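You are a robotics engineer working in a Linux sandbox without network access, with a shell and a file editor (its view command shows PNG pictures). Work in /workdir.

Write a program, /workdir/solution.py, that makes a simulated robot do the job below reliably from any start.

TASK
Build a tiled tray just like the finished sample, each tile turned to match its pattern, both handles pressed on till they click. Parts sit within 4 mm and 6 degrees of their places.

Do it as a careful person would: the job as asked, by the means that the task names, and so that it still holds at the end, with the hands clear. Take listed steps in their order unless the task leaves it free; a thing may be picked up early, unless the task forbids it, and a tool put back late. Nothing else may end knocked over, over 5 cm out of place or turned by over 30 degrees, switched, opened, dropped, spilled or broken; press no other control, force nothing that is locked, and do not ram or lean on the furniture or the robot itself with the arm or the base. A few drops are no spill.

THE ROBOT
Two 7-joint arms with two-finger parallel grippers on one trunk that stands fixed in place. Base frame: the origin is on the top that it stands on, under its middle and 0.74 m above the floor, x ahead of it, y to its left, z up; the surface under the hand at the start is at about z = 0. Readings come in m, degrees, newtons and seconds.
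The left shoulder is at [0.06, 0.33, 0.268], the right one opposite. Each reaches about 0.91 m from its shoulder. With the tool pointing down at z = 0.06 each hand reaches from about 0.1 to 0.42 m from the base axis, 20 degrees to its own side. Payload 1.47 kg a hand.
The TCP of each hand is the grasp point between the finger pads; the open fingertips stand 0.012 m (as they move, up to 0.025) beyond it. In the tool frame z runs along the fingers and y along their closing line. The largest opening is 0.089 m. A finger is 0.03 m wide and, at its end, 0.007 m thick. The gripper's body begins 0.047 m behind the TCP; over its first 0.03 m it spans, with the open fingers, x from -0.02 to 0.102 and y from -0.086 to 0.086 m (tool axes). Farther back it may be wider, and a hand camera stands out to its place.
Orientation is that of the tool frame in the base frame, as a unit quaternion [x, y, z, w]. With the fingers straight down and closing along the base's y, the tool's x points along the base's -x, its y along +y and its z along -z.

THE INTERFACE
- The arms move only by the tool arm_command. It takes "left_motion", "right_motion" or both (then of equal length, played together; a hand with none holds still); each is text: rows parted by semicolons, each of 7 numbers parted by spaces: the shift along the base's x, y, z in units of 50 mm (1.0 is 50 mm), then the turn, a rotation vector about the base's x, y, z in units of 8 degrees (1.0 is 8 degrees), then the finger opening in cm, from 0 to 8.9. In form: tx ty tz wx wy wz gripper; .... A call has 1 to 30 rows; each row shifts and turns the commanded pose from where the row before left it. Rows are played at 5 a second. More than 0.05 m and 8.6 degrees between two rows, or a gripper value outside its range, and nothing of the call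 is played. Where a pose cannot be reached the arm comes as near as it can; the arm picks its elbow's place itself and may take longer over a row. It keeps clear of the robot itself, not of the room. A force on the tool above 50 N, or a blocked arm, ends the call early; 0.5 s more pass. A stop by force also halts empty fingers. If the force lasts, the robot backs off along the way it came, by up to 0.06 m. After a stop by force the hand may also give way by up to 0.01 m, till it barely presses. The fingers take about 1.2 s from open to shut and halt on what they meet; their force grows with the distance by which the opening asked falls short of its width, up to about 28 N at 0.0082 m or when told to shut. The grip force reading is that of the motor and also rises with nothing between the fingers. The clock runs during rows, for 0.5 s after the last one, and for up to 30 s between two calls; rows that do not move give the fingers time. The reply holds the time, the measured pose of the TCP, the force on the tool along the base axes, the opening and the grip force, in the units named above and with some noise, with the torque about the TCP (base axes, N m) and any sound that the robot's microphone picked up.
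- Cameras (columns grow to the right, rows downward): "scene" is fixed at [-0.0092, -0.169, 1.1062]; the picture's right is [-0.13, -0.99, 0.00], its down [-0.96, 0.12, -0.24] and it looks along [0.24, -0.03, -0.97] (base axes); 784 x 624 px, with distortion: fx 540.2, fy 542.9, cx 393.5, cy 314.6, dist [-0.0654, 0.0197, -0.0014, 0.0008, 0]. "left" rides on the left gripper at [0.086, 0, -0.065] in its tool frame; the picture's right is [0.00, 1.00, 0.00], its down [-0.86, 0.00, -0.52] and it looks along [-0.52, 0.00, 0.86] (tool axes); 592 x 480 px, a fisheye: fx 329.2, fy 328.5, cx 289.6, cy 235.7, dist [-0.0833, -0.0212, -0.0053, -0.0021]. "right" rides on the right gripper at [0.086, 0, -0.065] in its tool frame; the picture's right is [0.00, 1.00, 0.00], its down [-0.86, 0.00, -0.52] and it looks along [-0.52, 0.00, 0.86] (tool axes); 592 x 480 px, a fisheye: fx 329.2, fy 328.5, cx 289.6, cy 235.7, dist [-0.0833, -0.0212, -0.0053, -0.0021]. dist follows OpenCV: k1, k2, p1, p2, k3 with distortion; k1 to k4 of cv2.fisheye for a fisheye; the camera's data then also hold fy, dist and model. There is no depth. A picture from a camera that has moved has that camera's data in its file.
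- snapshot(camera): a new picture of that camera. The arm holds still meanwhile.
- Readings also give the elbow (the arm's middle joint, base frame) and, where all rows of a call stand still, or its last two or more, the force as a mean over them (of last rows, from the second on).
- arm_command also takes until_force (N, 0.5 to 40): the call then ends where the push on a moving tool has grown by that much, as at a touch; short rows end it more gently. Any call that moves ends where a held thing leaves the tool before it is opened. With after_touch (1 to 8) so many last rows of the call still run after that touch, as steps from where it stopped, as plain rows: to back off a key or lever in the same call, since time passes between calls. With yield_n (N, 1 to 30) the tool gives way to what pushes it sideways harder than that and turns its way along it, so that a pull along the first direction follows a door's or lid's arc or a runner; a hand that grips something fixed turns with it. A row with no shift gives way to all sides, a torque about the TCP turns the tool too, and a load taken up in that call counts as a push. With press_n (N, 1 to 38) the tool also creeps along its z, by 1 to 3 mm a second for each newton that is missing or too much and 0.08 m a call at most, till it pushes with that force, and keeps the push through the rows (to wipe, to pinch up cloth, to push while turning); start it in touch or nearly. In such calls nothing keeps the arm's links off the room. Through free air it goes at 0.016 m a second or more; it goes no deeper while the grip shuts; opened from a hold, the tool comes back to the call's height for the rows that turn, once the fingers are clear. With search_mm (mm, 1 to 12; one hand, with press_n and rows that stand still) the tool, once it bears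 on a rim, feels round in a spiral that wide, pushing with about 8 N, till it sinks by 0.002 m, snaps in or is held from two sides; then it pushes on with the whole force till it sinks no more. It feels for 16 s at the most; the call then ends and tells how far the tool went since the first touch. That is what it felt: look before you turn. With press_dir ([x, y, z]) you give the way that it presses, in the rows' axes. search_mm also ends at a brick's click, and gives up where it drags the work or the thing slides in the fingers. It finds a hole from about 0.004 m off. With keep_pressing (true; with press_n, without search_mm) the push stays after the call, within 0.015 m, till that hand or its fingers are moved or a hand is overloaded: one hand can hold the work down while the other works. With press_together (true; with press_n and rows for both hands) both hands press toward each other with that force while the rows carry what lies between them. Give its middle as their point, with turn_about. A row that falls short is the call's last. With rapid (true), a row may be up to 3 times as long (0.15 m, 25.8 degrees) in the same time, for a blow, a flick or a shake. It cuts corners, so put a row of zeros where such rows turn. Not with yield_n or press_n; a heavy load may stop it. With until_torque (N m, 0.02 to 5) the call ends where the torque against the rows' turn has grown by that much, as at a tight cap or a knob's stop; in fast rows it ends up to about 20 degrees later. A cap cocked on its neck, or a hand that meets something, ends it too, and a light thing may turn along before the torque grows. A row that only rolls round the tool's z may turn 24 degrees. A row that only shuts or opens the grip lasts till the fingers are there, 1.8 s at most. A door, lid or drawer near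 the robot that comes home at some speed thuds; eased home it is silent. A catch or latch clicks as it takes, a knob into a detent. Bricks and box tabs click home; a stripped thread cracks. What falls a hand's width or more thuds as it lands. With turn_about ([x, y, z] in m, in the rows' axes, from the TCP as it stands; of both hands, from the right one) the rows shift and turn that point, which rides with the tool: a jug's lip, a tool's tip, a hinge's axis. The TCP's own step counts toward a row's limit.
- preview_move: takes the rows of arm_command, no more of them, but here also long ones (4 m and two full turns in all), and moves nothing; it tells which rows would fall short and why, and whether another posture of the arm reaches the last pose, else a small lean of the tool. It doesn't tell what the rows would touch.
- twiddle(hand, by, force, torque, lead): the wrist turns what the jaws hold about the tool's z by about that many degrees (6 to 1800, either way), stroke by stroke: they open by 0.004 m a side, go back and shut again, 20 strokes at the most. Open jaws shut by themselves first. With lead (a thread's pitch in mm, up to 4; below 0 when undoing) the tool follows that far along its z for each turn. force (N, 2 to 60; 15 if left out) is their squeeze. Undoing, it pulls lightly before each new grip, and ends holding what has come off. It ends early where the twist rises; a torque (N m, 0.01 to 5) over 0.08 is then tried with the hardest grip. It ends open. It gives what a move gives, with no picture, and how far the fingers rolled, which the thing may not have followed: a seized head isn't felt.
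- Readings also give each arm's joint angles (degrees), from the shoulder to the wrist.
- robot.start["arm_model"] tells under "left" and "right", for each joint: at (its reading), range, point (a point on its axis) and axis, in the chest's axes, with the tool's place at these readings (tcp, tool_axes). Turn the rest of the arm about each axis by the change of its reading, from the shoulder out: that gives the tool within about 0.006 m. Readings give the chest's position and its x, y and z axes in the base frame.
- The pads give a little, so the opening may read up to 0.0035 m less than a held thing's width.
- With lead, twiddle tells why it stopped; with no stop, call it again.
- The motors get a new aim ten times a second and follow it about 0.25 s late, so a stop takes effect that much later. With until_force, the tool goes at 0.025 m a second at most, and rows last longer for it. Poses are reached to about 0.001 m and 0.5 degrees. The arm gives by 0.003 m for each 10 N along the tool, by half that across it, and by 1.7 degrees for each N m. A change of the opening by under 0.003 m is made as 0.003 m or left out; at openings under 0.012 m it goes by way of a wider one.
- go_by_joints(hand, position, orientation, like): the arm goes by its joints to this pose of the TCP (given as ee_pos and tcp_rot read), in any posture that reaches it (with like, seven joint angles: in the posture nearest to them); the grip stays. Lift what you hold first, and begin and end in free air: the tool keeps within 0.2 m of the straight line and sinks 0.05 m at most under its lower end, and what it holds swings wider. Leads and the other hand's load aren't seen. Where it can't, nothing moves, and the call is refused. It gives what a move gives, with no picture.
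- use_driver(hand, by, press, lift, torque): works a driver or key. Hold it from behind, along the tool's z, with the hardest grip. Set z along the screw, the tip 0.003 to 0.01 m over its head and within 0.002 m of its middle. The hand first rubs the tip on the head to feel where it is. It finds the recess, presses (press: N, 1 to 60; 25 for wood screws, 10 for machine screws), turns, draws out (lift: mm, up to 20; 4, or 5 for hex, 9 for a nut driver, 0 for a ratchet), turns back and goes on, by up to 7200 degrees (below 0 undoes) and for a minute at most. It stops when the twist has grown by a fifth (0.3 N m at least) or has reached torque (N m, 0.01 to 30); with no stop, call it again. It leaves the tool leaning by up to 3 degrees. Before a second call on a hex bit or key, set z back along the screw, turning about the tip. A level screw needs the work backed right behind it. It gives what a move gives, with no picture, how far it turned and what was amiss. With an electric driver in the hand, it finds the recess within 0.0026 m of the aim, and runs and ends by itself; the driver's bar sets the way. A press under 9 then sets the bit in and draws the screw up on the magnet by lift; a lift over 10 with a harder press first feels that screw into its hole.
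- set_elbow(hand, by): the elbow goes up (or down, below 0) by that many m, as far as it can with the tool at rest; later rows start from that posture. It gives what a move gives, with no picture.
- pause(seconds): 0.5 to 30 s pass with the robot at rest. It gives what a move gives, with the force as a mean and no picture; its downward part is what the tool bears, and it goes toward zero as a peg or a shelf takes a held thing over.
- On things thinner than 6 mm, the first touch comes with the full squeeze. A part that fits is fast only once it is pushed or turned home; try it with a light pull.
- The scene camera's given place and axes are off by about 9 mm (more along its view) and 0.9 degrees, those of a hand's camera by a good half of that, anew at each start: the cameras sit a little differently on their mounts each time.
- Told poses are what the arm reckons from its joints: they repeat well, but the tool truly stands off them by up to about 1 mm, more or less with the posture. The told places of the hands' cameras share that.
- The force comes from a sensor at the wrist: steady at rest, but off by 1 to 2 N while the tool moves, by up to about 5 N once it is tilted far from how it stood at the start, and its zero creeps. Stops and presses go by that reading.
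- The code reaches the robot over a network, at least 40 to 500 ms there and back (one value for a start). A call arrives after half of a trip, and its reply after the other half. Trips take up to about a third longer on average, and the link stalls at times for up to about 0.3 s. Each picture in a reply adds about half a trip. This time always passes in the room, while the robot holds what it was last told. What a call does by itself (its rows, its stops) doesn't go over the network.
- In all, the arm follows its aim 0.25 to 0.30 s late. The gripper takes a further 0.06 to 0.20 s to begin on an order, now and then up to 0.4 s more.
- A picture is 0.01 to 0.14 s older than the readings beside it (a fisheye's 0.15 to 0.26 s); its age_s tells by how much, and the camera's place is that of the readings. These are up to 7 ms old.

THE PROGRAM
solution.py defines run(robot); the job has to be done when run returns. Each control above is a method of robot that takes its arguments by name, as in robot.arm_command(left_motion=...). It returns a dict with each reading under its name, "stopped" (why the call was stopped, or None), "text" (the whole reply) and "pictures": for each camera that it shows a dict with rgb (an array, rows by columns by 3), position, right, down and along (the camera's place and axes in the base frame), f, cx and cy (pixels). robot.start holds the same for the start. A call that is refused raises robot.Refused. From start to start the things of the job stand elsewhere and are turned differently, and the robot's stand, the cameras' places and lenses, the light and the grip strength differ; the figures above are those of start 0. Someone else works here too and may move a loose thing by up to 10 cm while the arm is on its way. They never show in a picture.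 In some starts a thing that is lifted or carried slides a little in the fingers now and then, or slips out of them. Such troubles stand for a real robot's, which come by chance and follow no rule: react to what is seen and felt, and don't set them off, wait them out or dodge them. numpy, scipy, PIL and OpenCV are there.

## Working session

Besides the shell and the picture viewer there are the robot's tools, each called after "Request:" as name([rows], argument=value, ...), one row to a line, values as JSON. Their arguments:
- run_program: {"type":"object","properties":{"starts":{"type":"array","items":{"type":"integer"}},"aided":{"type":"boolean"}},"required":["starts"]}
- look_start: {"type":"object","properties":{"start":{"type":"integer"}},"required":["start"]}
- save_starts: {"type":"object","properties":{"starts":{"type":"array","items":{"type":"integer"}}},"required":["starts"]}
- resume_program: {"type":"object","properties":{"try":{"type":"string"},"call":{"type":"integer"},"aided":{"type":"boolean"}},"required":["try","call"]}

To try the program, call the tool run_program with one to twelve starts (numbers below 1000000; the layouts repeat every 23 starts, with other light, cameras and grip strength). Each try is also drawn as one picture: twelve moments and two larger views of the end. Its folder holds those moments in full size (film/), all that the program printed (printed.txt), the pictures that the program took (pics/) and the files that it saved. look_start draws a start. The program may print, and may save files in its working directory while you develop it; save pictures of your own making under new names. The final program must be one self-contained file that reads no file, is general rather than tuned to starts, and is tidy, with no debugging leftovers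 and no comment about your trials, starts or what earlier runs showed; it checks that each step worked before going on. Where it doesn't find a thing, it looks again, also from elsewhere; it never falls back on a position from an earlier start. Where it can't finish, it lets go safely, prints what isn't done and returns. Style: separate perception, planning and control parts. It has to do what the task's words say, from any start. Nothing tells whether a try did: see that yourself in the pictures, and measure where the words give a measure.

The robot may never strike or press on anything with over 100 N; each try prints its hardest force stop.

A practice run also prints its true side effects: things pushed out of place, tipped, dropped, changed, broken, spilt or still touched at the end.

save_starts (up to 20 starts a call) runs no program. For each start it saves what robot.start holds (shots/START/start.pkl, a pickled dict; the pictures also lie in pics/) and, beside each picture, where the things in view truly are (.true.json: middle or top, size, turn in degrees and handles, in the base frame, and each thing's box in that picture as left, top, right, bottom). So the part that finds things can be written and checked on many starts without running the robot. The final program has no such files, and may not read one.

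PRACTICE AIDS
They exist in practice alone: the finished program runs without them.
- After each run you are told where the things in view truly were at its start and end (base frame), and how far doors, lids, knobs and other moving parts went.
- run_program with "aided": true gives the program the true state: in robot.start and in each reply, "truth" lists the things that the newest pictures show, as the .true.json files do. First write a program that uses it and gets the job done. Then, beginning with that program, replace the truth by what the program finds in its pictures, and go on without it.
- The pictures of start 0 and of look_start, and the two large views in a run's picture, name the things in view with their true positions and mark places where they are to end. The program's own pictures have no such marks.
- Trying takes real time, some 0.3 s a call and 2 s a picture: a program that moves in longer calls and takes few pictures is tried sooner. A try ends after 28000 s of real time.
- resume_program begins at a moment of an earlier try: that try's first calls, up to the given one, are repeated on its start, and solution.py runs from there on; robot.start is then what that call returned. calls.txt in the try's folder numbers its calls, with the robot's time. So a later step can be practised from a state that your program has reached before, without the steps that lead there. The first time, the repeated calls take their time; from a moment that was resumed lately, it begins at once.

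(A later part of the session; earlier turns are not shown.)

```bash
cd /workdir; cat src/f_hand.py src/g_cell.py
```

```text
# ======================================================================================
# Control: one hand
# ======================================================================================

WIDE_OPEN = 0.089


class Trouble(Exception):
    """A step did not work out."""


class Hand:
    """An arm with its gripper and camera."""

    def __init__(self, robot, side, readings):
        self.robot, self.side, self.readings = robot, side, readings
        self.arm = Arm(side, robot.start["arm_model"][side])
        self.camera = Camera()
        self.aim, self.opening = self.tool, WIDE_OPEN   # what the robot was last told
        self.held, self.held_width = None, 0.0          # a Part, with its pose in the tool frame
        self.sounds = []

    def reading(self, name):
        return np.array(self.readings[f"{self.side}_{name}"], float)

    @property
    def tool(self):
        return pose(self.reading("ee_pos"), Rotation.from_quat(self.reading("tcp_rot")).as_rotvec())

    @property
    def posture(self):
        return self.reading("joint angles") * DEG

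    @property
    def width(self):
        return float(self.reading("gripper_width"))

    def grips(self, width):
        return -5 * MM < self.width - width < 2 * MM

    def heard_click(self):
        """Whether something has clicked since this was last asked."""
        sounds, self.sounds = self.sounds, []
        return any(word in sound for sound in sounds for word in ("snap", "click"))

    def spheres(self):
        held = [part_spheres(self.held)] if self.held else []
        return np.vstack([hand_spheres(self.width), finger_spheres(self.width)] + held)

    def _take_in(self, reply, aims):
        """Notes a reply, and how far along its aims the tool got. Gives the reason if it was stopped."""
        self.readings.update(reply)
        self.sounds += [str(reply["heard"])] if reply.get("heard") else []
        self.aim = aims[-1]
        row = re.search(r"row (\d+)", reply["stopped"] or "")
        if "is now the measured one" in reply["text"] or (reply["stopped"] and not row):
            self.aim = self.tool
        elif row:       # the aim falls back to where the tool is, but stays turned as in that row
            last = min(int(row[1]), len(aims) - 1)
            passed = np.vstack([np.linspace(a[:3, 3], b[:3, 3], 21) for a, b in zip(aims, aims[1:])])
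            self.aim = blend(aims[last - 1], aims[last], 0.7)
            self.aim[:3, 3] = passed[norm(passed - self.reading("ee_pos")).argmin()]
        if self.held and not self.grips(self.held_width):
            lost, self.held = self.held, None
            raise Trouble(f"a {lost.kind.name} is not in the {self.side} hand")
        return reply["stopped"]

    def view_of(self, picture):
        return View(picture, self.camera, self.reading("ee_pos"), self.width)

    def look(self):
        return self.view_of(self.robot.snapshot(camera=self.side)["pictures"][self.side])

    def go(self, posture):
        """Goes straight in the joints to a posture. Tells whether the robot took the order."""
        goal = self.arm.tool_poses(posture)
        try:
            reply = self.robot.go_by_joints(hand=self.side, position=goal[:3, 3].tolist(), like=(posture / DEG).tolist(),
                                            orientation=Rotation.from_matrix(goal[:3, :3]).as_quat().tolist())
        except self.robot.Refused:
            return False
        if self._take_in(reply, [self.aim, goal]) or gap_between(self.tool, goal)[0] > 0.01:
            self.aim = self.tool
            raise Trouble(f"the {self.side} arm was stopped on its way: {reply['stopped']}")
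        return True

    def play(self, goals, step, **options):
        """Takes the tool straight from pose to pose in rows of a step's length. Gives the reason if it was stopped."""
        aims = [self.aim]
        for start, goal in zip([self.aim, *goals], goals):
            distance, angle = gap_between(start, goal)
            count = int(max(distance / step, angle / (350 * DEG * step))) + 1
            aims += [blend(start, goal, (row + 1) / count) for row in range(count)]
        for first in range(0, len(aims) - 1, 30):
            some = aims[first:first + 31]
            rows = [np.r_[(b - a)[:3, 3] / 0.05, rotvec_of(b @ inverse(a)) / (8 * DEG), self.opening * 100]
                    for a, b in zip(some, some[1:])]
            motion = ";".join(" ".join(f"{value:.5f}" for value in row) for row in rows)
            stopped = self._take_in(self.robot.arm_command(**{f"{self.side}_motion": motion}, **options), some)
            if stopped:
                return stopped
        return None

    def move(self, *goals, step=0.02):
        """Moves through free air."""
        if abs(goals[-1] - self.aim).max() < 1e-5:
            return
        if self.play(goals, step) or gap_between(self.tool, goals[-1])[0] > 3 * MM:
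            raise Trouble(f"the {self.side} hand does not get to where it should")
        if gap_between(self.tool, self.aim)[1] > 0.35 * DEG:
            self.aim = pose(self.aim[:3, 3], rotvec_of(self.tool))

    def rise(self, height):
        self.play([raised(self.aim, min(height, 0.012)), raised(self.aim, height)], 0.02)

    def feel(self, goal, step, force):
        """Moves till the goal or till a touch. Gives the distance that is left."""
        way = unit((goal - self.aim)[:3, 3])
        self.play([goal], step, until_force=force)
        return (goal - self.tool)[:3, 3] @ way

    def open_to(self, opening):
        if abs(opening - self.opening) > MM:
            self.opening = opening
            self.play([self.aim], 0.02)

    def grasp(self, part, width):
        """Shuts on a part that lies between the fingers, which centres it and turns it square to them."""
        self.held, self.held_width = squared(Part(part.kind, inverse(self.tool) @ part.pose)), width
        self.open_to(max(width - 0.01, 0))

    def release(self, slack):
        """Opens a little. Gives the part as it was last held."""
        part, self.held = Part(self.held.kind, self.tool @ self.held.pose), None
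        self.open_to(self.held_width + slack)
        return part


# ======================================================================================
# Control: both hands at the bench, and keeping track of what lies on it
# ======================================================================================

PART_COUNTS = {LONG_RAIL: 2, SHORT_RAIL: 2, HANDLE: 2, CORNER: 4, BORDER: 6, FLOWER: 2}
CALIBRATION_LOOKS = [(.08, 0, .15), (.1, -.1, .3), (0, -.07, .15), (-.08, 0, .15), (-.1, .1, .3), (0, .06, .18), (0, 0, .15),
                     (-.1, -.1, .26), (.1, .1, .26), (-.06, -.06, .16), (.06, .06, .16), (0, -.12, .22), (0, 0, .2)]
SURVEY_POINTS = [(.26, .02), (.4, .02), (.2, -.27), (.42, -.27), (.45, -.5), (.42, -.7), (.17, -.68), (.2, -.48)]


class Cell:
    """The two hands, and what is known of the bench and the parts on it."""

    def __init__(self, robot):
        readings = dict(robot.start)
        self.left, self.right = self.hands = [Hand(robot, side, readings) for side in ("left", "right")]
        self.first_views = {hand: hand.view_of(robot.start["pictures"][hand.side]) for hand in self.hands}
        self.active, self.parking, self.refused = None, {}, []
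        self.fixtures, self.rack, self.area = [], None, None
        self.tray, self.loose = None, []
        self.chance = np.random.default_rng(0)

    def other(self, hand):
        return self.left if hand is self.right else self.right

    def parts(self):
        """The low things on the bench."""
        return ([self.rack] if self.rack else []) + (self.tray.parts() if self.tray else []) + self.loose

    def take_away(self, part):
        self.loose = [other for other in self.loose if other is not part]
        for slot in self.tray.slots:
            slot.part = None if slot.part is part else slot.part

    def scenery(self, view=None, hand=None):
        """All that may hide a thing, with what a hand carries."""
        carried = [Part(hand.held.kind, view.tool @ hand.held.pose)] if hand and hand.held else []
        return self.fixtures + [Part(PEDESTALS, np.eye(4))] + self.parts() + carried

    # ---- getting about

    def obstacles(self, hand):
        """What a hand has to keep clear of once it is given the bench."""
        other = self.other(hand)
        posture = self.parking_of(other) if other is self.active else other.posture
        return Obstacles(hand.arm, self.fixtures, self.parts(), other.arm.spheres(posture, other.spheres())[:2])

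    def plan(self, hand, options, opening=None):
        """The best of some ways, for the hand as it is or, where the fingers' room is already checked, for an opening."""
        spheres = hand.spheres() if opening is None else hand_spheres(opening)
        return best_reach(self.obstacles(hand), options, spheres, hand.posture)

    def travel_to(self, hand, posture):
        for _ in range(8):
            route = plan_route(self.obstacles(hand), hand.posture, posture, hand.spheres(), self.refused, bool(hand.held))
            if route is None:
                break
            while route and hand.go(route[0]):
                route.pop(0)
            if not route:
                return
            self.refused.append((hand.posture, route[0]))
        raise Trouble(f"no clear way for the {hand.side} arm")

    def parking_of(self, hand):
        """A posture that is up and out of the other hand's way."""
        if hand not in self.parking:
            outward = 1 if hand is self.left else -1
            options = [Reach([tool_pose(hand.arm.base + (0.3 * np.cos(heading), 0.3 * np.sin(heading), 0.3), heading + yaw)],
                             -2 * outward * heading)
                       for heading in outward * np.arange(0, 71, 10) * DEG for yaw in np.array([90, 180, 270]) * DEG]
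            reach = best_reach(Obstacles(hand.arm, self.fixtures, [], (MAST[:, :3], MAST[:, 3])), options, hand_spheres(WIDE_OPEN))
            if reach is None:
                raise Trouble(f"no place to park the {hand.side} hand")
            self.parking[hand] = reach.posture
        return self.parking[hand]

    def make_way_for(self, hand):
        if hand is not self.active:
            self.travel_to(self.other(hand), self.parking_of(self.other(hand)))
            self.active = hand

    def use(self, hand):
        """Gives the bench to a hand and makes its camera ready."""
        self.make_way_for(hand)
        if not hand.camera.calibrated:
            self.calibrate(hand)

    # ---- looking

    def look_at(self, hand, target, distance, unlike=()):
        """Takes a picture of a point from about that far, if it can from another side than some earlier views."""
        reach = self.plan(hand, viewing_options(target, distance, [yaw_of(view.tool) + np.pi for view in unlike]))
        if reach is None:
            raise Trouble(f"the {hand.side} hand cannot look at {np.round(target, 2)}")
        self.travel_to(hand, reach.posture)
        return hand.look()

    def find_rack(self):
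        """Finds the twelve tiles, and by them the rack and the bench's fixtures."""
        for hand, view in self.first_views.items():
            hand.camera.white = bench_colour([view])
        view = self.first_views[self.left]
        tiles = find_tiles(view, np.array([RACK_X, view.eye[1], TILE_ON_RACK]), 0.3)
        for attempt in range(8):
            middle = np.array([RACK_X, 0.3 - 0.1 * attempt, TILE_ON_RACK])
            if tiles:
                middle[1] = rack_middle(tiles)
                self.fixtures, self.rack = [Part(FIXTURES, shift(y=middle[1]))], Part(RACK, shift(y=middle[1]))
                self.area, self.loose = BENCH_TOP + (0, middle[1]), tiles
            if len(tiles) >= (12 if attempt < 3 else 10):
                return
            view = self.look_at(self.left, middle, 0.32, [view] if attempt else [])
            tiles = apart(find_tiles(view, middle, 0.3) + tiles, 0.04)
        raise Trouble(f"found {len(tiles)} of the twelve tiles")

    def calibrate(self, hand):
        """Looks at the tiles from all sides and from near and far, to find how the hand's camera sits."""
        tiles = [part for part in self.parts() if part.kind in TILES]
        centre = np.append(np.median([tile.pose[:2, 3] for tile in tiles], axis=0), TILE_ON_RACK)
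        toward = (hand.arm.base - centre)[:2]
        centre[:2] += unit(toward) * np.clip(norm(toward) - 0.5, 0, 0.08)
        views = []
        for x, y, distance in CALIBRATION_LOOKS:
            try:
                views.append(self.look_at(hand, centre + (x, y, 0), distance, views[-3:]))
            except Trouble:
                continue
            if len(views) >= 7:
                hand.camera.white = bench_colour(views + [self.first_views[hand]])
                hand.camera.calibrated = calibrate(hand.camera, views, centre)
                if hand.camera.calibrated:
                    return
        raise Trouble(f"could not calibrate the {hand.side} camera")

    def survey(self):
        """Finds the tray and all parts anew, looking from other sides while any is missing. Names what stays missing."""
        self.use(self.right)
        self.right.open_to(WIDE_OPEN)
        views, taken = [], {}
        for distance in (0.34, 0.28, 0.24):
            earlier, views = views, []
            looks = [("tray", self.tray.bottom.pose[:3, 3], 0.21)] * 2 if self.tray else []
            looks += [(point, apply(self.rack.pose, (*point, 0)), distance) for point in SURVEY_POINTS]
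            for name, target, away in looks:
                target = target + self.chance.uniform(-0.015, 0.015, 3) * (1, 1, 0)
                try:
                    views.append(self.look_at(self.right, target, away, taken.get(name, [])))
                    taken[name] = views[-1:]
                except Trouble:
                    continue
            missing = self.take_stock(views, earlier)
            if not missing:
                break
        return missing

    def take_stock(self, views, earlier):
        """Sorts what some pictures show into the tray's slots and the loose parts. Names what is missing."""
        self.loose = []
        if not self.find_tray(views):
            return [BOARD.name]
        tray = self.tray
        for slot in tray.tiles:
            slot.part = None
        for kind in (*RAILS, HANDLE):
            for part in find_shapes(views, kind, self.lacking(kind), self.area, self.scenery()):
                self.sort_in(part)
            for slot in tray.slots:
                if slot.kind is kind and self.lacking(kind):
                    slot.part = slot.part or self.part_in(slot, views)
        for tile in all_tiles(views + earlier, self.scenery()):
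            self.sort_in(tile)
        return [kind.name for kind in PART_COUNTS if self.lacking(kind)]

    def lacking(self, kind):
        return max(PART_COUNTS[kind] - sum(part.kind is kind for part in self.parts()), 0)

    def sort_in(self, part):
        for slot in self.tray.slots:
            if slot.kind is part.kind and not slot.part and slot.holds(self.tray.local(part)):
                slot.part = part
                return
        self.loose.append(part)

    def find_tray(self, views):
        """Finds the tray as it is built so far, wherever it stands."""
        if self.tray is None:
            bottoms = find_shapes(views, BOARD, 1, self.area, self.scenery())
            self.tray = Tray(bottoms[0]) if bottoms else None
            return bool(bottoms)
        if self.fit_tray(views):
            return True
        woodwork, others = self.tray.woodwork(), [part for part in self.scenery() if part not in self.tray.parts()]
        anchor, fits = woodwork[:2][-1], []
        for guess in footprint_guesses(views, Part(anchor.kind, shift(z=anchor.pose[2, 3])), self.area, others, 6):
            for half_turn in symmetries(anchor.kind):
                jump = guess.pose @ half_turn @ inverse(anchor.pose)
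                change, match = fit_outlines(views, [Part(part.kind, jump @ part.pose) for part in woodwork], flat_doubt(4, 2.5), others)
                fits.append((match - 0.05 * abs(yaw_of(jump)), change @ jump))
        match, change = max(fits, key=lambda fit: fit[0], default=(0, None))
        if match > 0.6:
            self.tray.move(change)
        return match > 0.6

    def follow_tray(self, hand, view=None):
        """Brings the tray's pose up to date from where the hand is. An empty hand may leave for a better look."""
        views, posture = [view or hand.look()], hand.posture
        while not self.fit_tray(views[-1:], hand):
            if hand.held or len(views) == 3:
                raise Trouble("the tray is no longer where it was")
            views.append(self.look_at(hand, self.tray.bottom.pose[:3, 3], 0.2, views))
        if len(views) > 1:
            self.travel_to(hand, posture)

    def fit_tray(self, views, hand=None):
        """Fits the tray where it is believed to be. Tells whether it is there."""
        bottom = self.tray.bottom.pose
        self.tray.move(flat_pose(*bottom[:2, 3], 8 * MM, yaw_of(bottom)) @ inverse(bottom))
        change, match = fit_outlines(views, self.tray.woodwork(), flat_doubt(2, 1), self.scenery(views[0], hand))
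        if match > 0.6:
            self.tray.move(change)
        return match > 0.6

    def part_in(self, slot, views):
        """The part that the pictures show at a slot's start, or None."""
        expected = Part(slot.kind, self.tray.bottom.pose @ slot.start)
        doubt = Doubt((1.5, 1.5, 1.5), (1, 1, 2)) if slot.kind in TILES else Doubt((.5, .5, 2 if slot.kind is HANDLE else .3), (.2, .2, .2))
        part, match = fit_part(views, expected, doubt, [other for other in self.scenery() if other is not slot.part])
        return part if slot.holds(self.tray.local(part)) and match > good_match(slot.kind) else None

    def measure_held(self, hand, view):
        """Finds how a part sits in the fingers. Tells how far it has slid, or None if it is not seen.

        Its depth shows poorly, so that is taken to be as gripped unless it has clearly sunk or slid.
        """
        kind, frame = hand.held.kind, view.tool @ shift(z=fingertip(hand.held_width) - 0.005)
        usual, wide = Doubt((3, 0.5, 0.3), (0.5, 1.5, 0.3), frame), Doubt((6, 0.5, 5), (2, 6, 0.5), frame)
        expected, others = Part(kind, view.tool @ hand.held.pose), self.scenery()
        free, free_match = fit_part([view], expected, wide, others)
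        part, match = fit_part([view], expected, usual, others)
        slides = free.corners() - expected.corners()
        slid = (norm(slides).max() > 6 * MM or slides[:, 2].mean() < -2 * MM) if kind in TILES else norm(slides).max() > 14 * MM
        if free_match > good_match(kind) and (slid or match < 0.5):
            part = fit_part([view], free, wide, others)[0]
        elif match < (0.4 if kind in TILES else 0.5):       # a held tile often glares
            return None
        hand.held.pose = inverse(view.tool) @ part.pose
        return norm(part.corners() - expected.corners()).max()
```

```bash
cd /workdir; head -c 29000 src/h_build.py
```

```text
# ======================================================================================
# Control: the steps of the job
# ======================================================================================

FINGER_THICKNESS = 7 * MM
ROW_END = 99 * MM       # where the outer edge of a row is pushed to
# Rounds of (place along a handle, force in N); with no force given, the robot's own stop at 50 N ends the press.
HANDLE_PRESSES = [[(0, 30)], [(0, 40)], [(0, None)], [(0.045, 40), (-0.045, 40), (0, None)]]
MAX_STEPS = 120
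MAX_SETBACKS = 12       # in a row, with no part mounted in between


class Builder:
    def __init__(self, cell):
        self.cell, self.chance = cell, cell.chance
        self.setbacks = 0       # since a part was last mounted
        self.clicked, self.pressed = [], []

    def hands_for(self, kind):
        """The hands to try, the one nearer to the rack first for tiles."""
        cell = self.cell
        return [cell.left, cell.right] if kind in TILES and cell.rack.pose[1, 3] > 0.15 else [cell.right, cell.left]

    def plan(self, hand, options, opening):
        """The best of some ways; after setbacks, chance has a say so that the same one is not tried again and again."""
        for option in options:
            option.cost += self.chance.uniform(0, 0.6 * min(self.setbacks, 5))
        return self.cell.plan(hand, options, opening) if options else None

    # ---- taking and leaving

    def plan_pick(self, parts, grip_costs=lambda hand, grip: 0.0):
        """The hand that can best take one of some parts, and its way; None if there is none."""
        for slant in SLANTS:
            plans = []
            for rank, hand in enumerate(self.hands_for(parts[0].kind)):
                options = [option for part in parts
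                           for option in pick_options(part, slant, functools.partial(grip_costs, hand), self.cell.parts())]
                reach = self.plan(hand, options, max((option.opening for option in options), default=0))
                plans += [(reach.cost + 2 * rank, hand, reach)] if reach else []
            if plans:
                return min(plans, key=lambda plan: plan[0])[1:]
        return None

    def come_down(self, hand, goal):
        hand.move(raised(goal, LIFT - 0.012), raised(goal, 0.022))
        for step in (4 * MM, 2 * MM):
            hand.feel(goal, step, 3)
            if gap_between(hand.tool, goal)[0] < 2 * MM:
                return
        raise Trouble("the fingers met something on their way down")

    def pick(self, hand, reach):
        cell, part = self.cell, reach.part
        cell.use(hand)
        hand.open_to(reach.opening)
        cell.travel_to(hand, reach.posture)
        views = [hand.look()]
        seen, match = fit_loose(views, part, cell.scenery())
        if match < good_match(part.kind):
            seen, match = fit_loose([cell.look_at(hand, part.pose[:3, 3], 0.2, views)], part, cell.scenery())
            if match < good_match(part.kind):
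                raise Trouble(f"a {part.kind.name} is no longer where it was")
            cell.travel_to(hand, reach.posture)
        part.pose = seen.pose
        self.come_down(hand, part.pose @ reach.grip.pose)
        cell.take_away(part)
        hand.grasp(part, reach.grip.width)
        hand.rise(LIFT)

    def set_down(self, hand, taker, reserved=()):
        """Leaves the held part on a free bit of the bench, where a hand will easily take it."""
        cell = self.cell
        cell.make_way_for(hand)
        options = set_down_options(hand.held, hand.held_width, taker.arm.base, cell.area, [*cell.scenery(), *reserved], cell.tray.bottom)
        options.sort(key=lambda option: option.cost + 3 * norm(option.spot[:2, 3] - hand.tool[:2, 3]))
        batches = (options[first:first + 60] for first in range(0, len(options), 60))
        reach = next(filter(None, (self.plan(hand, batch, hand.held_width + 0.008) for batch in batches)), None)
        if reach is None:
            raise Trouble(f"no free place for a {hand.held.kind.name}")
        cell.travel_to(hand, reach.posture)
        hand.move(raised(reach.poses[1], 0.025))
        hand.feel(raised(reach.poses[1], -MM), 3 * MM, 5)
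        cell.loose.append(hand.release(0.008))
        hand.move(hand.aim @ shift(z=-0.02), reach.poses[0])

    def pick_anyhow(self, parts):
        """Takes one of some parts with any hand and grip or, if none can be got at, a part beside them. Gives the hand."""
        cell = self.cell
        movable = cell.loose + [slot.part for slot in cell.tray.tiles if slot.part]
        beside = [other for other in movable if other not in parts
                  and box_gaps(part_spheres(other)[:, :3], *boxes_of(parts)).min() < 0.03]
        plan = self.plan_pick(parts) or (beside and self.plan_pick(beside))
        if not plan:
            raise Trouble(f"no hand can take a {parts[0].kind.name}")
        hand, reach = plan
        self.pick(hand, reach)
        cell.measure_held(hand, hand.look())
        return hand

    def shift_aside(self, parts, reserved=()):
        """Moves one of some parts out of the way."""
        hand = self.pick_anyhow(parts)
        self.set_down(hand, self.hands_for(hand.held.kind)[0], reserved)

    def pass_on(self, giver, grips):
        """Hands the held part over in the air to the other hand, which takes it with one of some grips."""
        cell, taker, kind = self.cell, self.cell.other(giver), giver.held.kind
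        for option in passing_options(giver.held, grips, giver is cell.right, cell.rack):
            giving = cell.plan(giver, [option])
            taking = giving and best_reach(
                Obstacles(taker.arm, cell.fixtures, cell.parts(), giver.arm.spheres(giving.posture, np.zeros((0, 4)))[:2]),
                [Reach(option.taking)], hand_spheres(option.grip.width + PASSING_SLACK), taker.posture)
            if taking:
                break
        else:
            raise Trouble(f"a {kind.name} cannot be passed from hand to hand")
        cell.active = None
        cell.travel_to(giver, giving.posture)
        taker.open_to(option.grip.width + PASSING_SLACK)
        cell.travel_to(taker, taking.posture)
        try:
            part = Part(kind, giver.tool @ giver.held.pose)
            if taker.feel(part.pose @ option.grip.pose, 5 * MM, 6) > 4 * MM:
                raise Trouble("the fingers met something on their way to the other hand")
            taker.grasp(part, option.grip.width)
        finally:
            leaver = giver if taker.held else taker
            leaver.held = None
            leaver.open_to(leaver.width + PASSING_SLACK)
            leaver.move(leaver.aim @ shift(z=-0.08), step=0.01)
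        cell.make_way_for(taker)

    def turn_upright(self, hand, grips):
        """Gets one of some grips on a held bar that lay on its side or its back, by way of the other hand."""
        held = hand.held
        between = [family[0] for family in grips_of(held.kind, 0) if abs(family[0].along) < 0.07
                   and round(abs(family[0].roll) / DEG) in (90, 180)
                   and any(hands_apart(family[0].pose, grip.pose, grip.width) for grip in grips)]
        self.pass_on(hand, between)
        self.pass_on(self.cell.other(hand), grips)

    def slide_tray(self, goal):
        """Takes hold of a rail that sits on its pins and slides the tray over the bench."""
        cell, hand, tray = self.cell, self.cell.right, self.cell.tray
        cell.use(hand)
        options = [option for slot in tray.long_rails if slot.part for slant in SLANTS
                   for option in pick_options(slot.part, slant, lambda grip: 40 * abs(grip.along) - grip.cost, cell.parts())]
        for option in options:
            option.in_tray = inverse(tray.bottom.pose) @ option.poses[1]
            option.poses = [over_the_tray(tray, option.poses[0]), *option.poses, goal @ option.in_tray, raised(goal @ option.in_tray, LIFT)]
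        reach = self.plan(hand, options, 0.028)
        if reach is None:
            raise Trouble("the tray cannot be slid to a roomier place")
        hand.open_to(reach.opening)
        cell.travel_to(hand, reach.posture)
        cell.follow_tray(hand)
        self.come_down(hand, tray.bottom.pose @ reach.in_tray)
        hand.open_to(0.006)
        if not hand.grips(reach.grip.width):
            raise Trouble("the tray's rail is not between the fingers")
        start = hand.aim
        way = [blend(tray.bottom.pose, goal, share) @ inverse(tray.bottom.pose) @ start for share in (0.25, 0.5, 0.75, 1)]
        hand.play(way, 5 * MM, until_force=14)
        tray.move(hand.aim @ inverse(start))
        hand.open_to(0.022)
        hand.rise(LIFT)
        cell.follow_tray(hand, cell.look_at(hand, tray.bottom.pose[:3, 3], 0.22))

    # ---- filling a slot

    def fill(self, slot):
        """Fetches a part and mounts it. One that cannot be mounted as it lies is turned upright or shifted to a better place."""
        cell = self.cell
        parts = [part for part in cell.loose if part.kind is slot.kind]

        @functools.lru_cache(None)
        def mounting_cost(hand, grip):
            options = suits_mounting(slot.kind, grip) and mount_options(
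                cell.tray, slot, Part(slot.kind, inverse(grip.pose)), grip.width, cell.parts())
            reach = options and best_reach(cell.obstacles(hand), options, hand_spheres(grip.width + 0.006))
            return reach.cost if reach else None

        plan = self.plan_pick(parts, mounting_cost)
        if plan:
            self.pick(*plan)
            return self.mount(plan[0], slot)
        for slant, hand in itertools.product(SLANTS, self.hands_for(slot.kind)):
            grips = [family[0] for family in grips_of(slot.kind, slant) if mounting_cost(hand, family[0]) is not None]
            if not grips:
                continue
            holder = self.pick_anyhow(parts)
            if slot.kind in TILES or holder.held.kind is not slot.kind or holder.held.pose[2, 2] < -0.85:
                self.setbacks += 0.5
                return self.set_down(holder, hand)
            self.turn_upright(holder, grips) if holder is hand else self.pass_on(holder, grips)
            return self.mount(hand, slot)
        raise Trouble(f"the place of a {slot.kind.name} cannot be reached")

    def mount(self, hand, slot):
        cell = self.cell
        reach = self.plan(hand, mount_options(cell.tray, slot, hand.held, hand.held_width, cell.parts()), hand.held_width + 0.006)
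        if reach is None:
            raise Trouble(f"the {slot.kind.name} cannot be brought to its place")
        cell.travel_to(hand, reach.posture)
        (self.lay_tile if slot.kind in TILES else self.slip_on_pins)(hand, reach.place, reach.poses[:-2])
        hand.release(0.006)
        slot.part = Part(slot.kind, cell.tray.bottom.pose @ slot.start)
        hand.rise(LIFT)
        hand.move(reach.poses[-3])
        views = [hand.look()]
        cell.follow_tray(hand, views[0])
        slot.part = cell.part_in(slot, views) or cell.part_in(slot, [cell.look_at(hand, slot.part.pose[:3, 3], 0.2, views)])
        if slot.part is None:
            raise Trouble(f"the {slot.kind.name} does not sit in its place")
        self.setbacks = 0

    def aim_for(self, hand, place, lookouts):
        """The tool's pose that puts the held part at a place in the tray. The first lookout shows it, the last the tray."""
        kind = hand.held.kind
        for lookout in lookouts:
            hand.move(lookout)
            view = hand.look()
            if lookout is lookouts[0]:
                slid = self.cell.measure_held(hand, view)
                if slid is None or slid > 14 * MM:
                    raise Trouble(f"the {kind.name} does not sit in the fingers as it should")
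        self.cell.follow_tray(hand, view)
        return self.cell.tray.bottom.pose @ place @ inverse(hand.held.pose)

    def lay_tile(self, hand, place, lookouts):
        """Lowers a tile. One that belongs at a rail goes down a little way from it and is slid up to it."""
        tray = self.cell.tray
        side = np.sign(np.round(place[1, 3], 2))
        run_up = 0 if tray.column(place)[2].part else 3 * MM * side
        for spread in np.linspace(-0.4, 1.6, 8).clip(0) * MM:
            goal = raised(self.aim_for(hand, shift(y=self.chance.uniform(-spread, spread) - run_up) @ place, lookouts), 0.3 * MM)
            hand.move(raised(goal, LIFT - 0.012), raised(goal, 0.024))
            left = hand.feel(goal, 3 * MM, 3)
            if left < 6 * MM:
                if run_up:
                    clear = raised(goal, max(left, 0) + 0.8 * MM)
                    hand.play([clear, shift(*tray.bottom.pose[:3, 1] * (run_up + 1.2 * MM * side)) @ clear], 2 * MM)
                return
            hand.move(raised(goal, LIFT - 0.012))
        raise Trouble(f"the {hand.held.kind.name} does not go down into its place")

    def touch_pins(self, hand, pins):
        """Touches the tops of the pins beside the holes, since the camera cannot tell how high the part's ends hang."""
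        def aim(*heights):
            return pins.tool(np.array([0, 5.5, 5.5]) * MM, np.array(heights) * MM)

        hand.move(raised(aim(0, 0), LIFT - pins.length - 0.008))
        for end, start, goal in ((0, (9, 26), (-8, 9)), (1, (5, 12), (5, -12))):
            hand.move(aim(*start), step=8 * MM)
            if not hand.play([aim(*goal)], 0.7 * MM, until_force=2):
                raise Trouble(f"the {hand.held.kind.name} finds no pin under it")
            pins.correct(*np.eye(2)[end] * pins.hole(hand.tool, end)[2])
            hand.move(aim(*start), step=8 * MM)

    def find_pin(self, hand, pins, search, end):
        """Dips one end of the held part at the likeliest place, again and again, till it sinks over its pin."""
        over, dipped = np.array([[(3.5, 14.5), (-7, 4)], [(-7, 3.5), (-7, -7)]])[end] * MM
        way_back = []
        for _ in range(16):
            offset = search.likeliest(end)
            hand.move(*way_back, pins.tool(offset, over), step=4 * MM)
            hand.feel(pins.tool(offset, dipped), 0.7 * MM, 2)
            hole = pins.hole(hand.tool, end)
            sank = hole[2] < -4 * MM
            if hole[2] < 2 * MM:
                search.note(hole[:2], end, sank)
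            if sank:
                return
            way_back = [pins.tool(offset, over)]
        raise Trouble(f"the {hand.held.kind.name} does not find its pin")

    def slip_on_pins(self, hand, place, lookouts):
        """Lowers a rail or a handle over two pins: first the end under the camera, then the other, then both."""
        pins, search = Pins(self.aim_for(hand, place, lookouts) @ hand.held.pose, hand.held), PinSearch(self.chance)
        self.touch_pins(hand, pins)
        for end in (0, 1):
            self.find_pin(hand, pins, search, end)
        middle, left = search.middle(), pins.length - 9 * MM
        if hand.held.kind is SHORT_RAIL:    # its tongues have to pass the long rails' shoulders
            middle[1:] += 0.4 * MM * np.sign(place[0, 3] * self.cell.tray.bottom.pose[:3, 0] @ pins.top[:3, 1])
        for x, y in spiral(10) * 0.4 * MM:
            seat = pins.tool(middle + (x, y, y), (-pins.length, -pins.length))
            hand.move(raised(seat, min(left + 2 * MM, pins.length - 5 * MM)), step=2 * MM)
            left = hand.feel(seat, 1.5 * MM, 2.5)
            if left < 3.5 * MM:
                return
        raise Trouble(f"the {hand.held.kind.name} does not go down on its pins")

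    # ---- pushing tiles

    def measure_tiles(self):
        """Looks down on the tray and fits each tile in it."""
        cell, hand, views, unseen = self.cell, self.cell.right, [], self.cell.tray.tiles
        cell.use(hand)
        hand.open_to(WIDE_OPEN)
        while unseen and len(views) < 4:
            views.append(cell.look_at(hand, cell.tray.bottom.pose[:3, 3], 0.21, views))
            cell.follow_tray(hand, views[-1])
            fits = {slot: fit_part(views[-1:], slot.part, flat_doubt(4, 3), cell.scenery()) for slot in unseen}
            unseen = [slot for slot, (tile, match) in fits.items() if match < GOOD_TILE_MATCH or not slot.holds(cell.tray.local(tile))]
            for slot in set(fits) - set(unseen):
                slot.part.pose = fits[slot][0].pose
        if unseen:
            raise Trouble("a tile in the tray is not where it was")

    def push(self, start, ends):
        """Lowers the shut fingers into the tray and pushes with their backs toward some points, given in its frame.

        Gives where the fingers got to.
        """
        cell, tray = self.cell, self.cell.tray
        across = angle_about(Z, Y, np.append(np.subtract(ends[0], start), 0))

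        def poses(yaw):
            first, *rest = (tray.bottom.pose @ tool_pose((*point, 2 * MM + fingertip(0)), yaw) for point in (start, *ends))
            return [over_the_tray(tray, raised(first, LIFT)), raised(first, LIFT), first, *rest, raised(rest[-1], LIFT)]

        for hand in (cell.right, cell.left):
            reach = self.plan(hand, [Reach(poses(yaw), yaw=yaw) for yaw in (across, across + np.pi)], 0)
            if reach:
                break
        else:
            raise Trouble("a tile that has to be pushed cannot be reached")
        cell.use(hand)
        hand.open_to(0)
        cell.travel_to(hand, reach.posture)
        cell.follow_tray(hand)
        first, *goals = poses(reach.yaw)[2:-1]
        self.come_down(hand, first)
        for goal in goals:
            hand.feel(goal, 3 * MM, 5)
        reached, clear = apply(inverse(tray.bottom.pose), hand.tool[:3, 3]), blend(hand.aim, first, 0.3)
        hand.move(clear, raised(clear, LIFT))
        return reached

    def widen_gap(self, slot):
        """Pushes the tiles on both sides of a slot of the middle row up to their rails."""
        tray, x = self.cell.tray, slot.start[0, 3]
        self.push((x, 0), [(x, side * (ROW_PITCH - 0.023 - FINGER_THICKNESS)) for side in (1, -1)])
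        for other in tray.column(slot.start)[:2]:
            local = tray.local(other.part)
            other.part.pose = tray.bottom.pose @ shift(y=other.place[1, 3] - local[1, 3]) @ local

    def push_row(self, row, outward):
        """Pushes the end of a row inward."""
        tray, y = self.cell.tray, row[0].place[1, 3]
        start, end = ((outward * (x + FINGER_THICKNESS), y) for x in (tray.row_end(row, outward) + 5 * MM, ROW_END))
        front = outward * self.push(start, [end])[0] - FINGER_THICKNESS - 0.025
        for slot in sorted(row, key=lambda slot: -outward * slot.place[0, 3]):
            ahead = min(front - outward * tray.local(slot.part)[0, 3], 0)
            slot.part.pose = tray.bottom.pose @ shift(outward * ahead) @ tray.local(slot.part)
            front = outward * tray.local(slot.part)[0, 3] - 0.05

    def make_room(self, rail):
        """Pushes the rows of tiles out of a short rail's place."""
        tray, outward = self.cell.tray, np.sign(rail.place[0, 3])
        for _ in range(4):
            self.measure_tiles()
            rows = [row for row in tray.rows if tray.row_end(row, outward) > ROW_END + 1.8 * MM]
            if not rows:
                return
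            for row in rows:
                self.push_row(row, outward)
        raise Trouble("the rows of tiles do not close up")

    # ---- pressing a handle on

    def press_handle(self, slot):
        """Presses on a handle with the shut fingers till it clicks: on its middle, harder each time, then toward its ends."""
        cell, hand = self.cell, self.cell.right

        def home(along, yaw):
            return cell.tray.bottom.pose @ slot.place @ tool_pose((along, 0, 5 * MM + fingertip(0)), yaw)

        def press(along, force):
            seat = home(along, reach.yaw)
            hand.move(raised(seat, 0.01), step=8 * MM)
            hand.play([raised(seat, -0.022)], 1.5 * MM, **({"until_force": force} if force else {}))
            hand.move(raised(seat, 0.01), step=5 * MM)

        cell.use(hand)
        hand.open_to(0)
        above = {yaw: raised(home(0, yaw), 0.03) for yaw in (np.pi / 2, -np.pi / 2)}
        reach = self.plan(hand, [Reach([over_the_tray(cell.tray, tool), tool, home(0, yaw)], yaw=yaw) for yaw, tool in above.items()], 0)
        if reach is None:
            raise Trouble("a handle cannot be reached for pressing")
        cell.travel_to(hand, reach.posture)
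        cell.follow_tray(hand)
        hand.move(above[reach.yaw])
        hand.heard_click()
        self.pressed.append(slot)
        for presses in HANDLE_PRESSES:
            for along, force in presses:
                press(along, force)
            if hand.heard_click():
                self.clicked.append(slot)
                break
        hand.move(above[reach.yaw])
        if slot not in self.clicked:
            raise Trouble("a handle does not click on")

    # ---- the whole job

    def advance(self):
        """Does the next thing that the tray needs. Tells whether there was one."""
        cell, tray = self.cell, self.cell.tray
        empty = [slot for slot in tray.slots if slot.part is None]
        if not empty:
            unpressed = [slot for slot in tray.handles if slot not in self.clicked and self.pressed.count(slot) < 3]
            self.press_handle(min(unpressed, key=self.pressed.count)) if unpressed else self.measure_tiles()
            return bool(unpressed)
        rails = sorted((slot for slot in tray.long_rails if slot.part is None), key=lambda slot: cramping(
            apply(tray.bottom.pose @ slot.place, np.outer((-0.03, 0.03), X)), cell.fixtures))
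        roomier = len(rails) < 2 and roomier_place(tray.bottom, cell.fixtures, cell.rack, cell.loose)
        strays = [part for part in cell.loose if in_the_way([tray.bottom.pose], part, 0.002 if roomier or rails else 0.024)]
        if strays:
            self.shift_aside(strays)
        elif roomier:
            goal, blockers = roomier
            way = [Part(BOARD, blend(tray.bottom.pose, goal, share)) for share in (0.25, 0.5, 0.75, 1)]
            self.shift_aside(blockers, way) if blockers else self.slide_tray(goal)
        elif rails:
            self.fill(rails[0])
        else:
            if empty[0] in tray.short_rails:
                self.make_room(empty[0])
            elif empty[0] in tray.rows[2] and (tray.gap_for(empty[0]) < 51.3 * MM or self.setbacks > 1):
                self.widen_gap(empty[0])
            self.fill(empty[0])
        return True

    def free_hand(self, hand):
        """Lifts a hand off whatever it is at, and sets down what it holds."""
        if hand.tool[2, 3] < 0.085 or (hand.tool[2, 3] < 0.13 and tool_tilt(hand.tool) < 30 * DEG):
            if not hand.held:
                hand.open_to(min(hand.width + 0.004, WIDE_OPEN))
            hand.rise(max(0.09 - hand.tool[2, 3], 0.015))
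        if hand.held:
            self.set_down(hand, hand)

    def recover(self):
        """Frees the hands and finds out how things stand."""
        for hand in self.cell.hands:
            self.free_hand(hand)
        if self.cell.tray is None:
            self.cell.find_rack()
        missing = self.cell.survey()
        if missing:
            on_top = [part for part in self.cell.loose if part.kind in TILES and part.pose[2, 3] > TILE_ON_RACK + 3 * MM]
            if on_top:      # it may hide another
                self.shift_aside(on_top)
            raise Trouble("could not find: " + ", ".join(missing))

    def build(self):
        """Works on till the tray is done, or till there have been too many steps or setbacks."""
        unsure = True
        for _ in range(MAX_STEPS):
            try:
                if unsure:
                    self.recover()
                    unsure = False
                if not self.advance():
                    return
            except Exception as trouble:
                print("Setback:", trouble)
                unsure, self.setbacks = True, self.setbacks + 1
                if self.setbacks >= MAX_SETBACKS:
                    return

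    def withdraw(self):
        """Leaves both hands empty and up out of the way."""
        for hand in self.cell.hands:
            for _ in range(3):
                try:
                    self.free_hand(hand)
                    self.cell.travel_to(hand, self.cell.parking_of(hand))
                    break
                except Trouble as trouble:
                    print("Setback:", trouble)

    def shortcomings(self):
        tray = self.cell.tray
        if tray is None:
            return ["the tray's bottom was not found, so nothing is built"]
        found = [f"a {slot.kind.name} is not mounted" for slot in tray.slots if not slot.part]
        found += ["a handle has not clicked on" for slot in tray.handles if slot.part and slot not in self.clicked]
        for slot in tray.tiles:
            distance, angle = gap_between(tray.local(slot.part), slot.place) if slot.part else (0, 0)
            if distance > 4 * MM or angle > 6 * DEG:
                found.append(f"a {slot.kind.name} is {distance / MM:.0f} mm and {angle / DEG:.0f} degrees off its place")
        return found


def run(robot):
    builder = Builder(Cell(robot))
    builder.build()
    builder.withdraw()
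    print("\n".join(f"Not done: {text}" for text in builder.shortcomings()) or "The tray is finished.")
```

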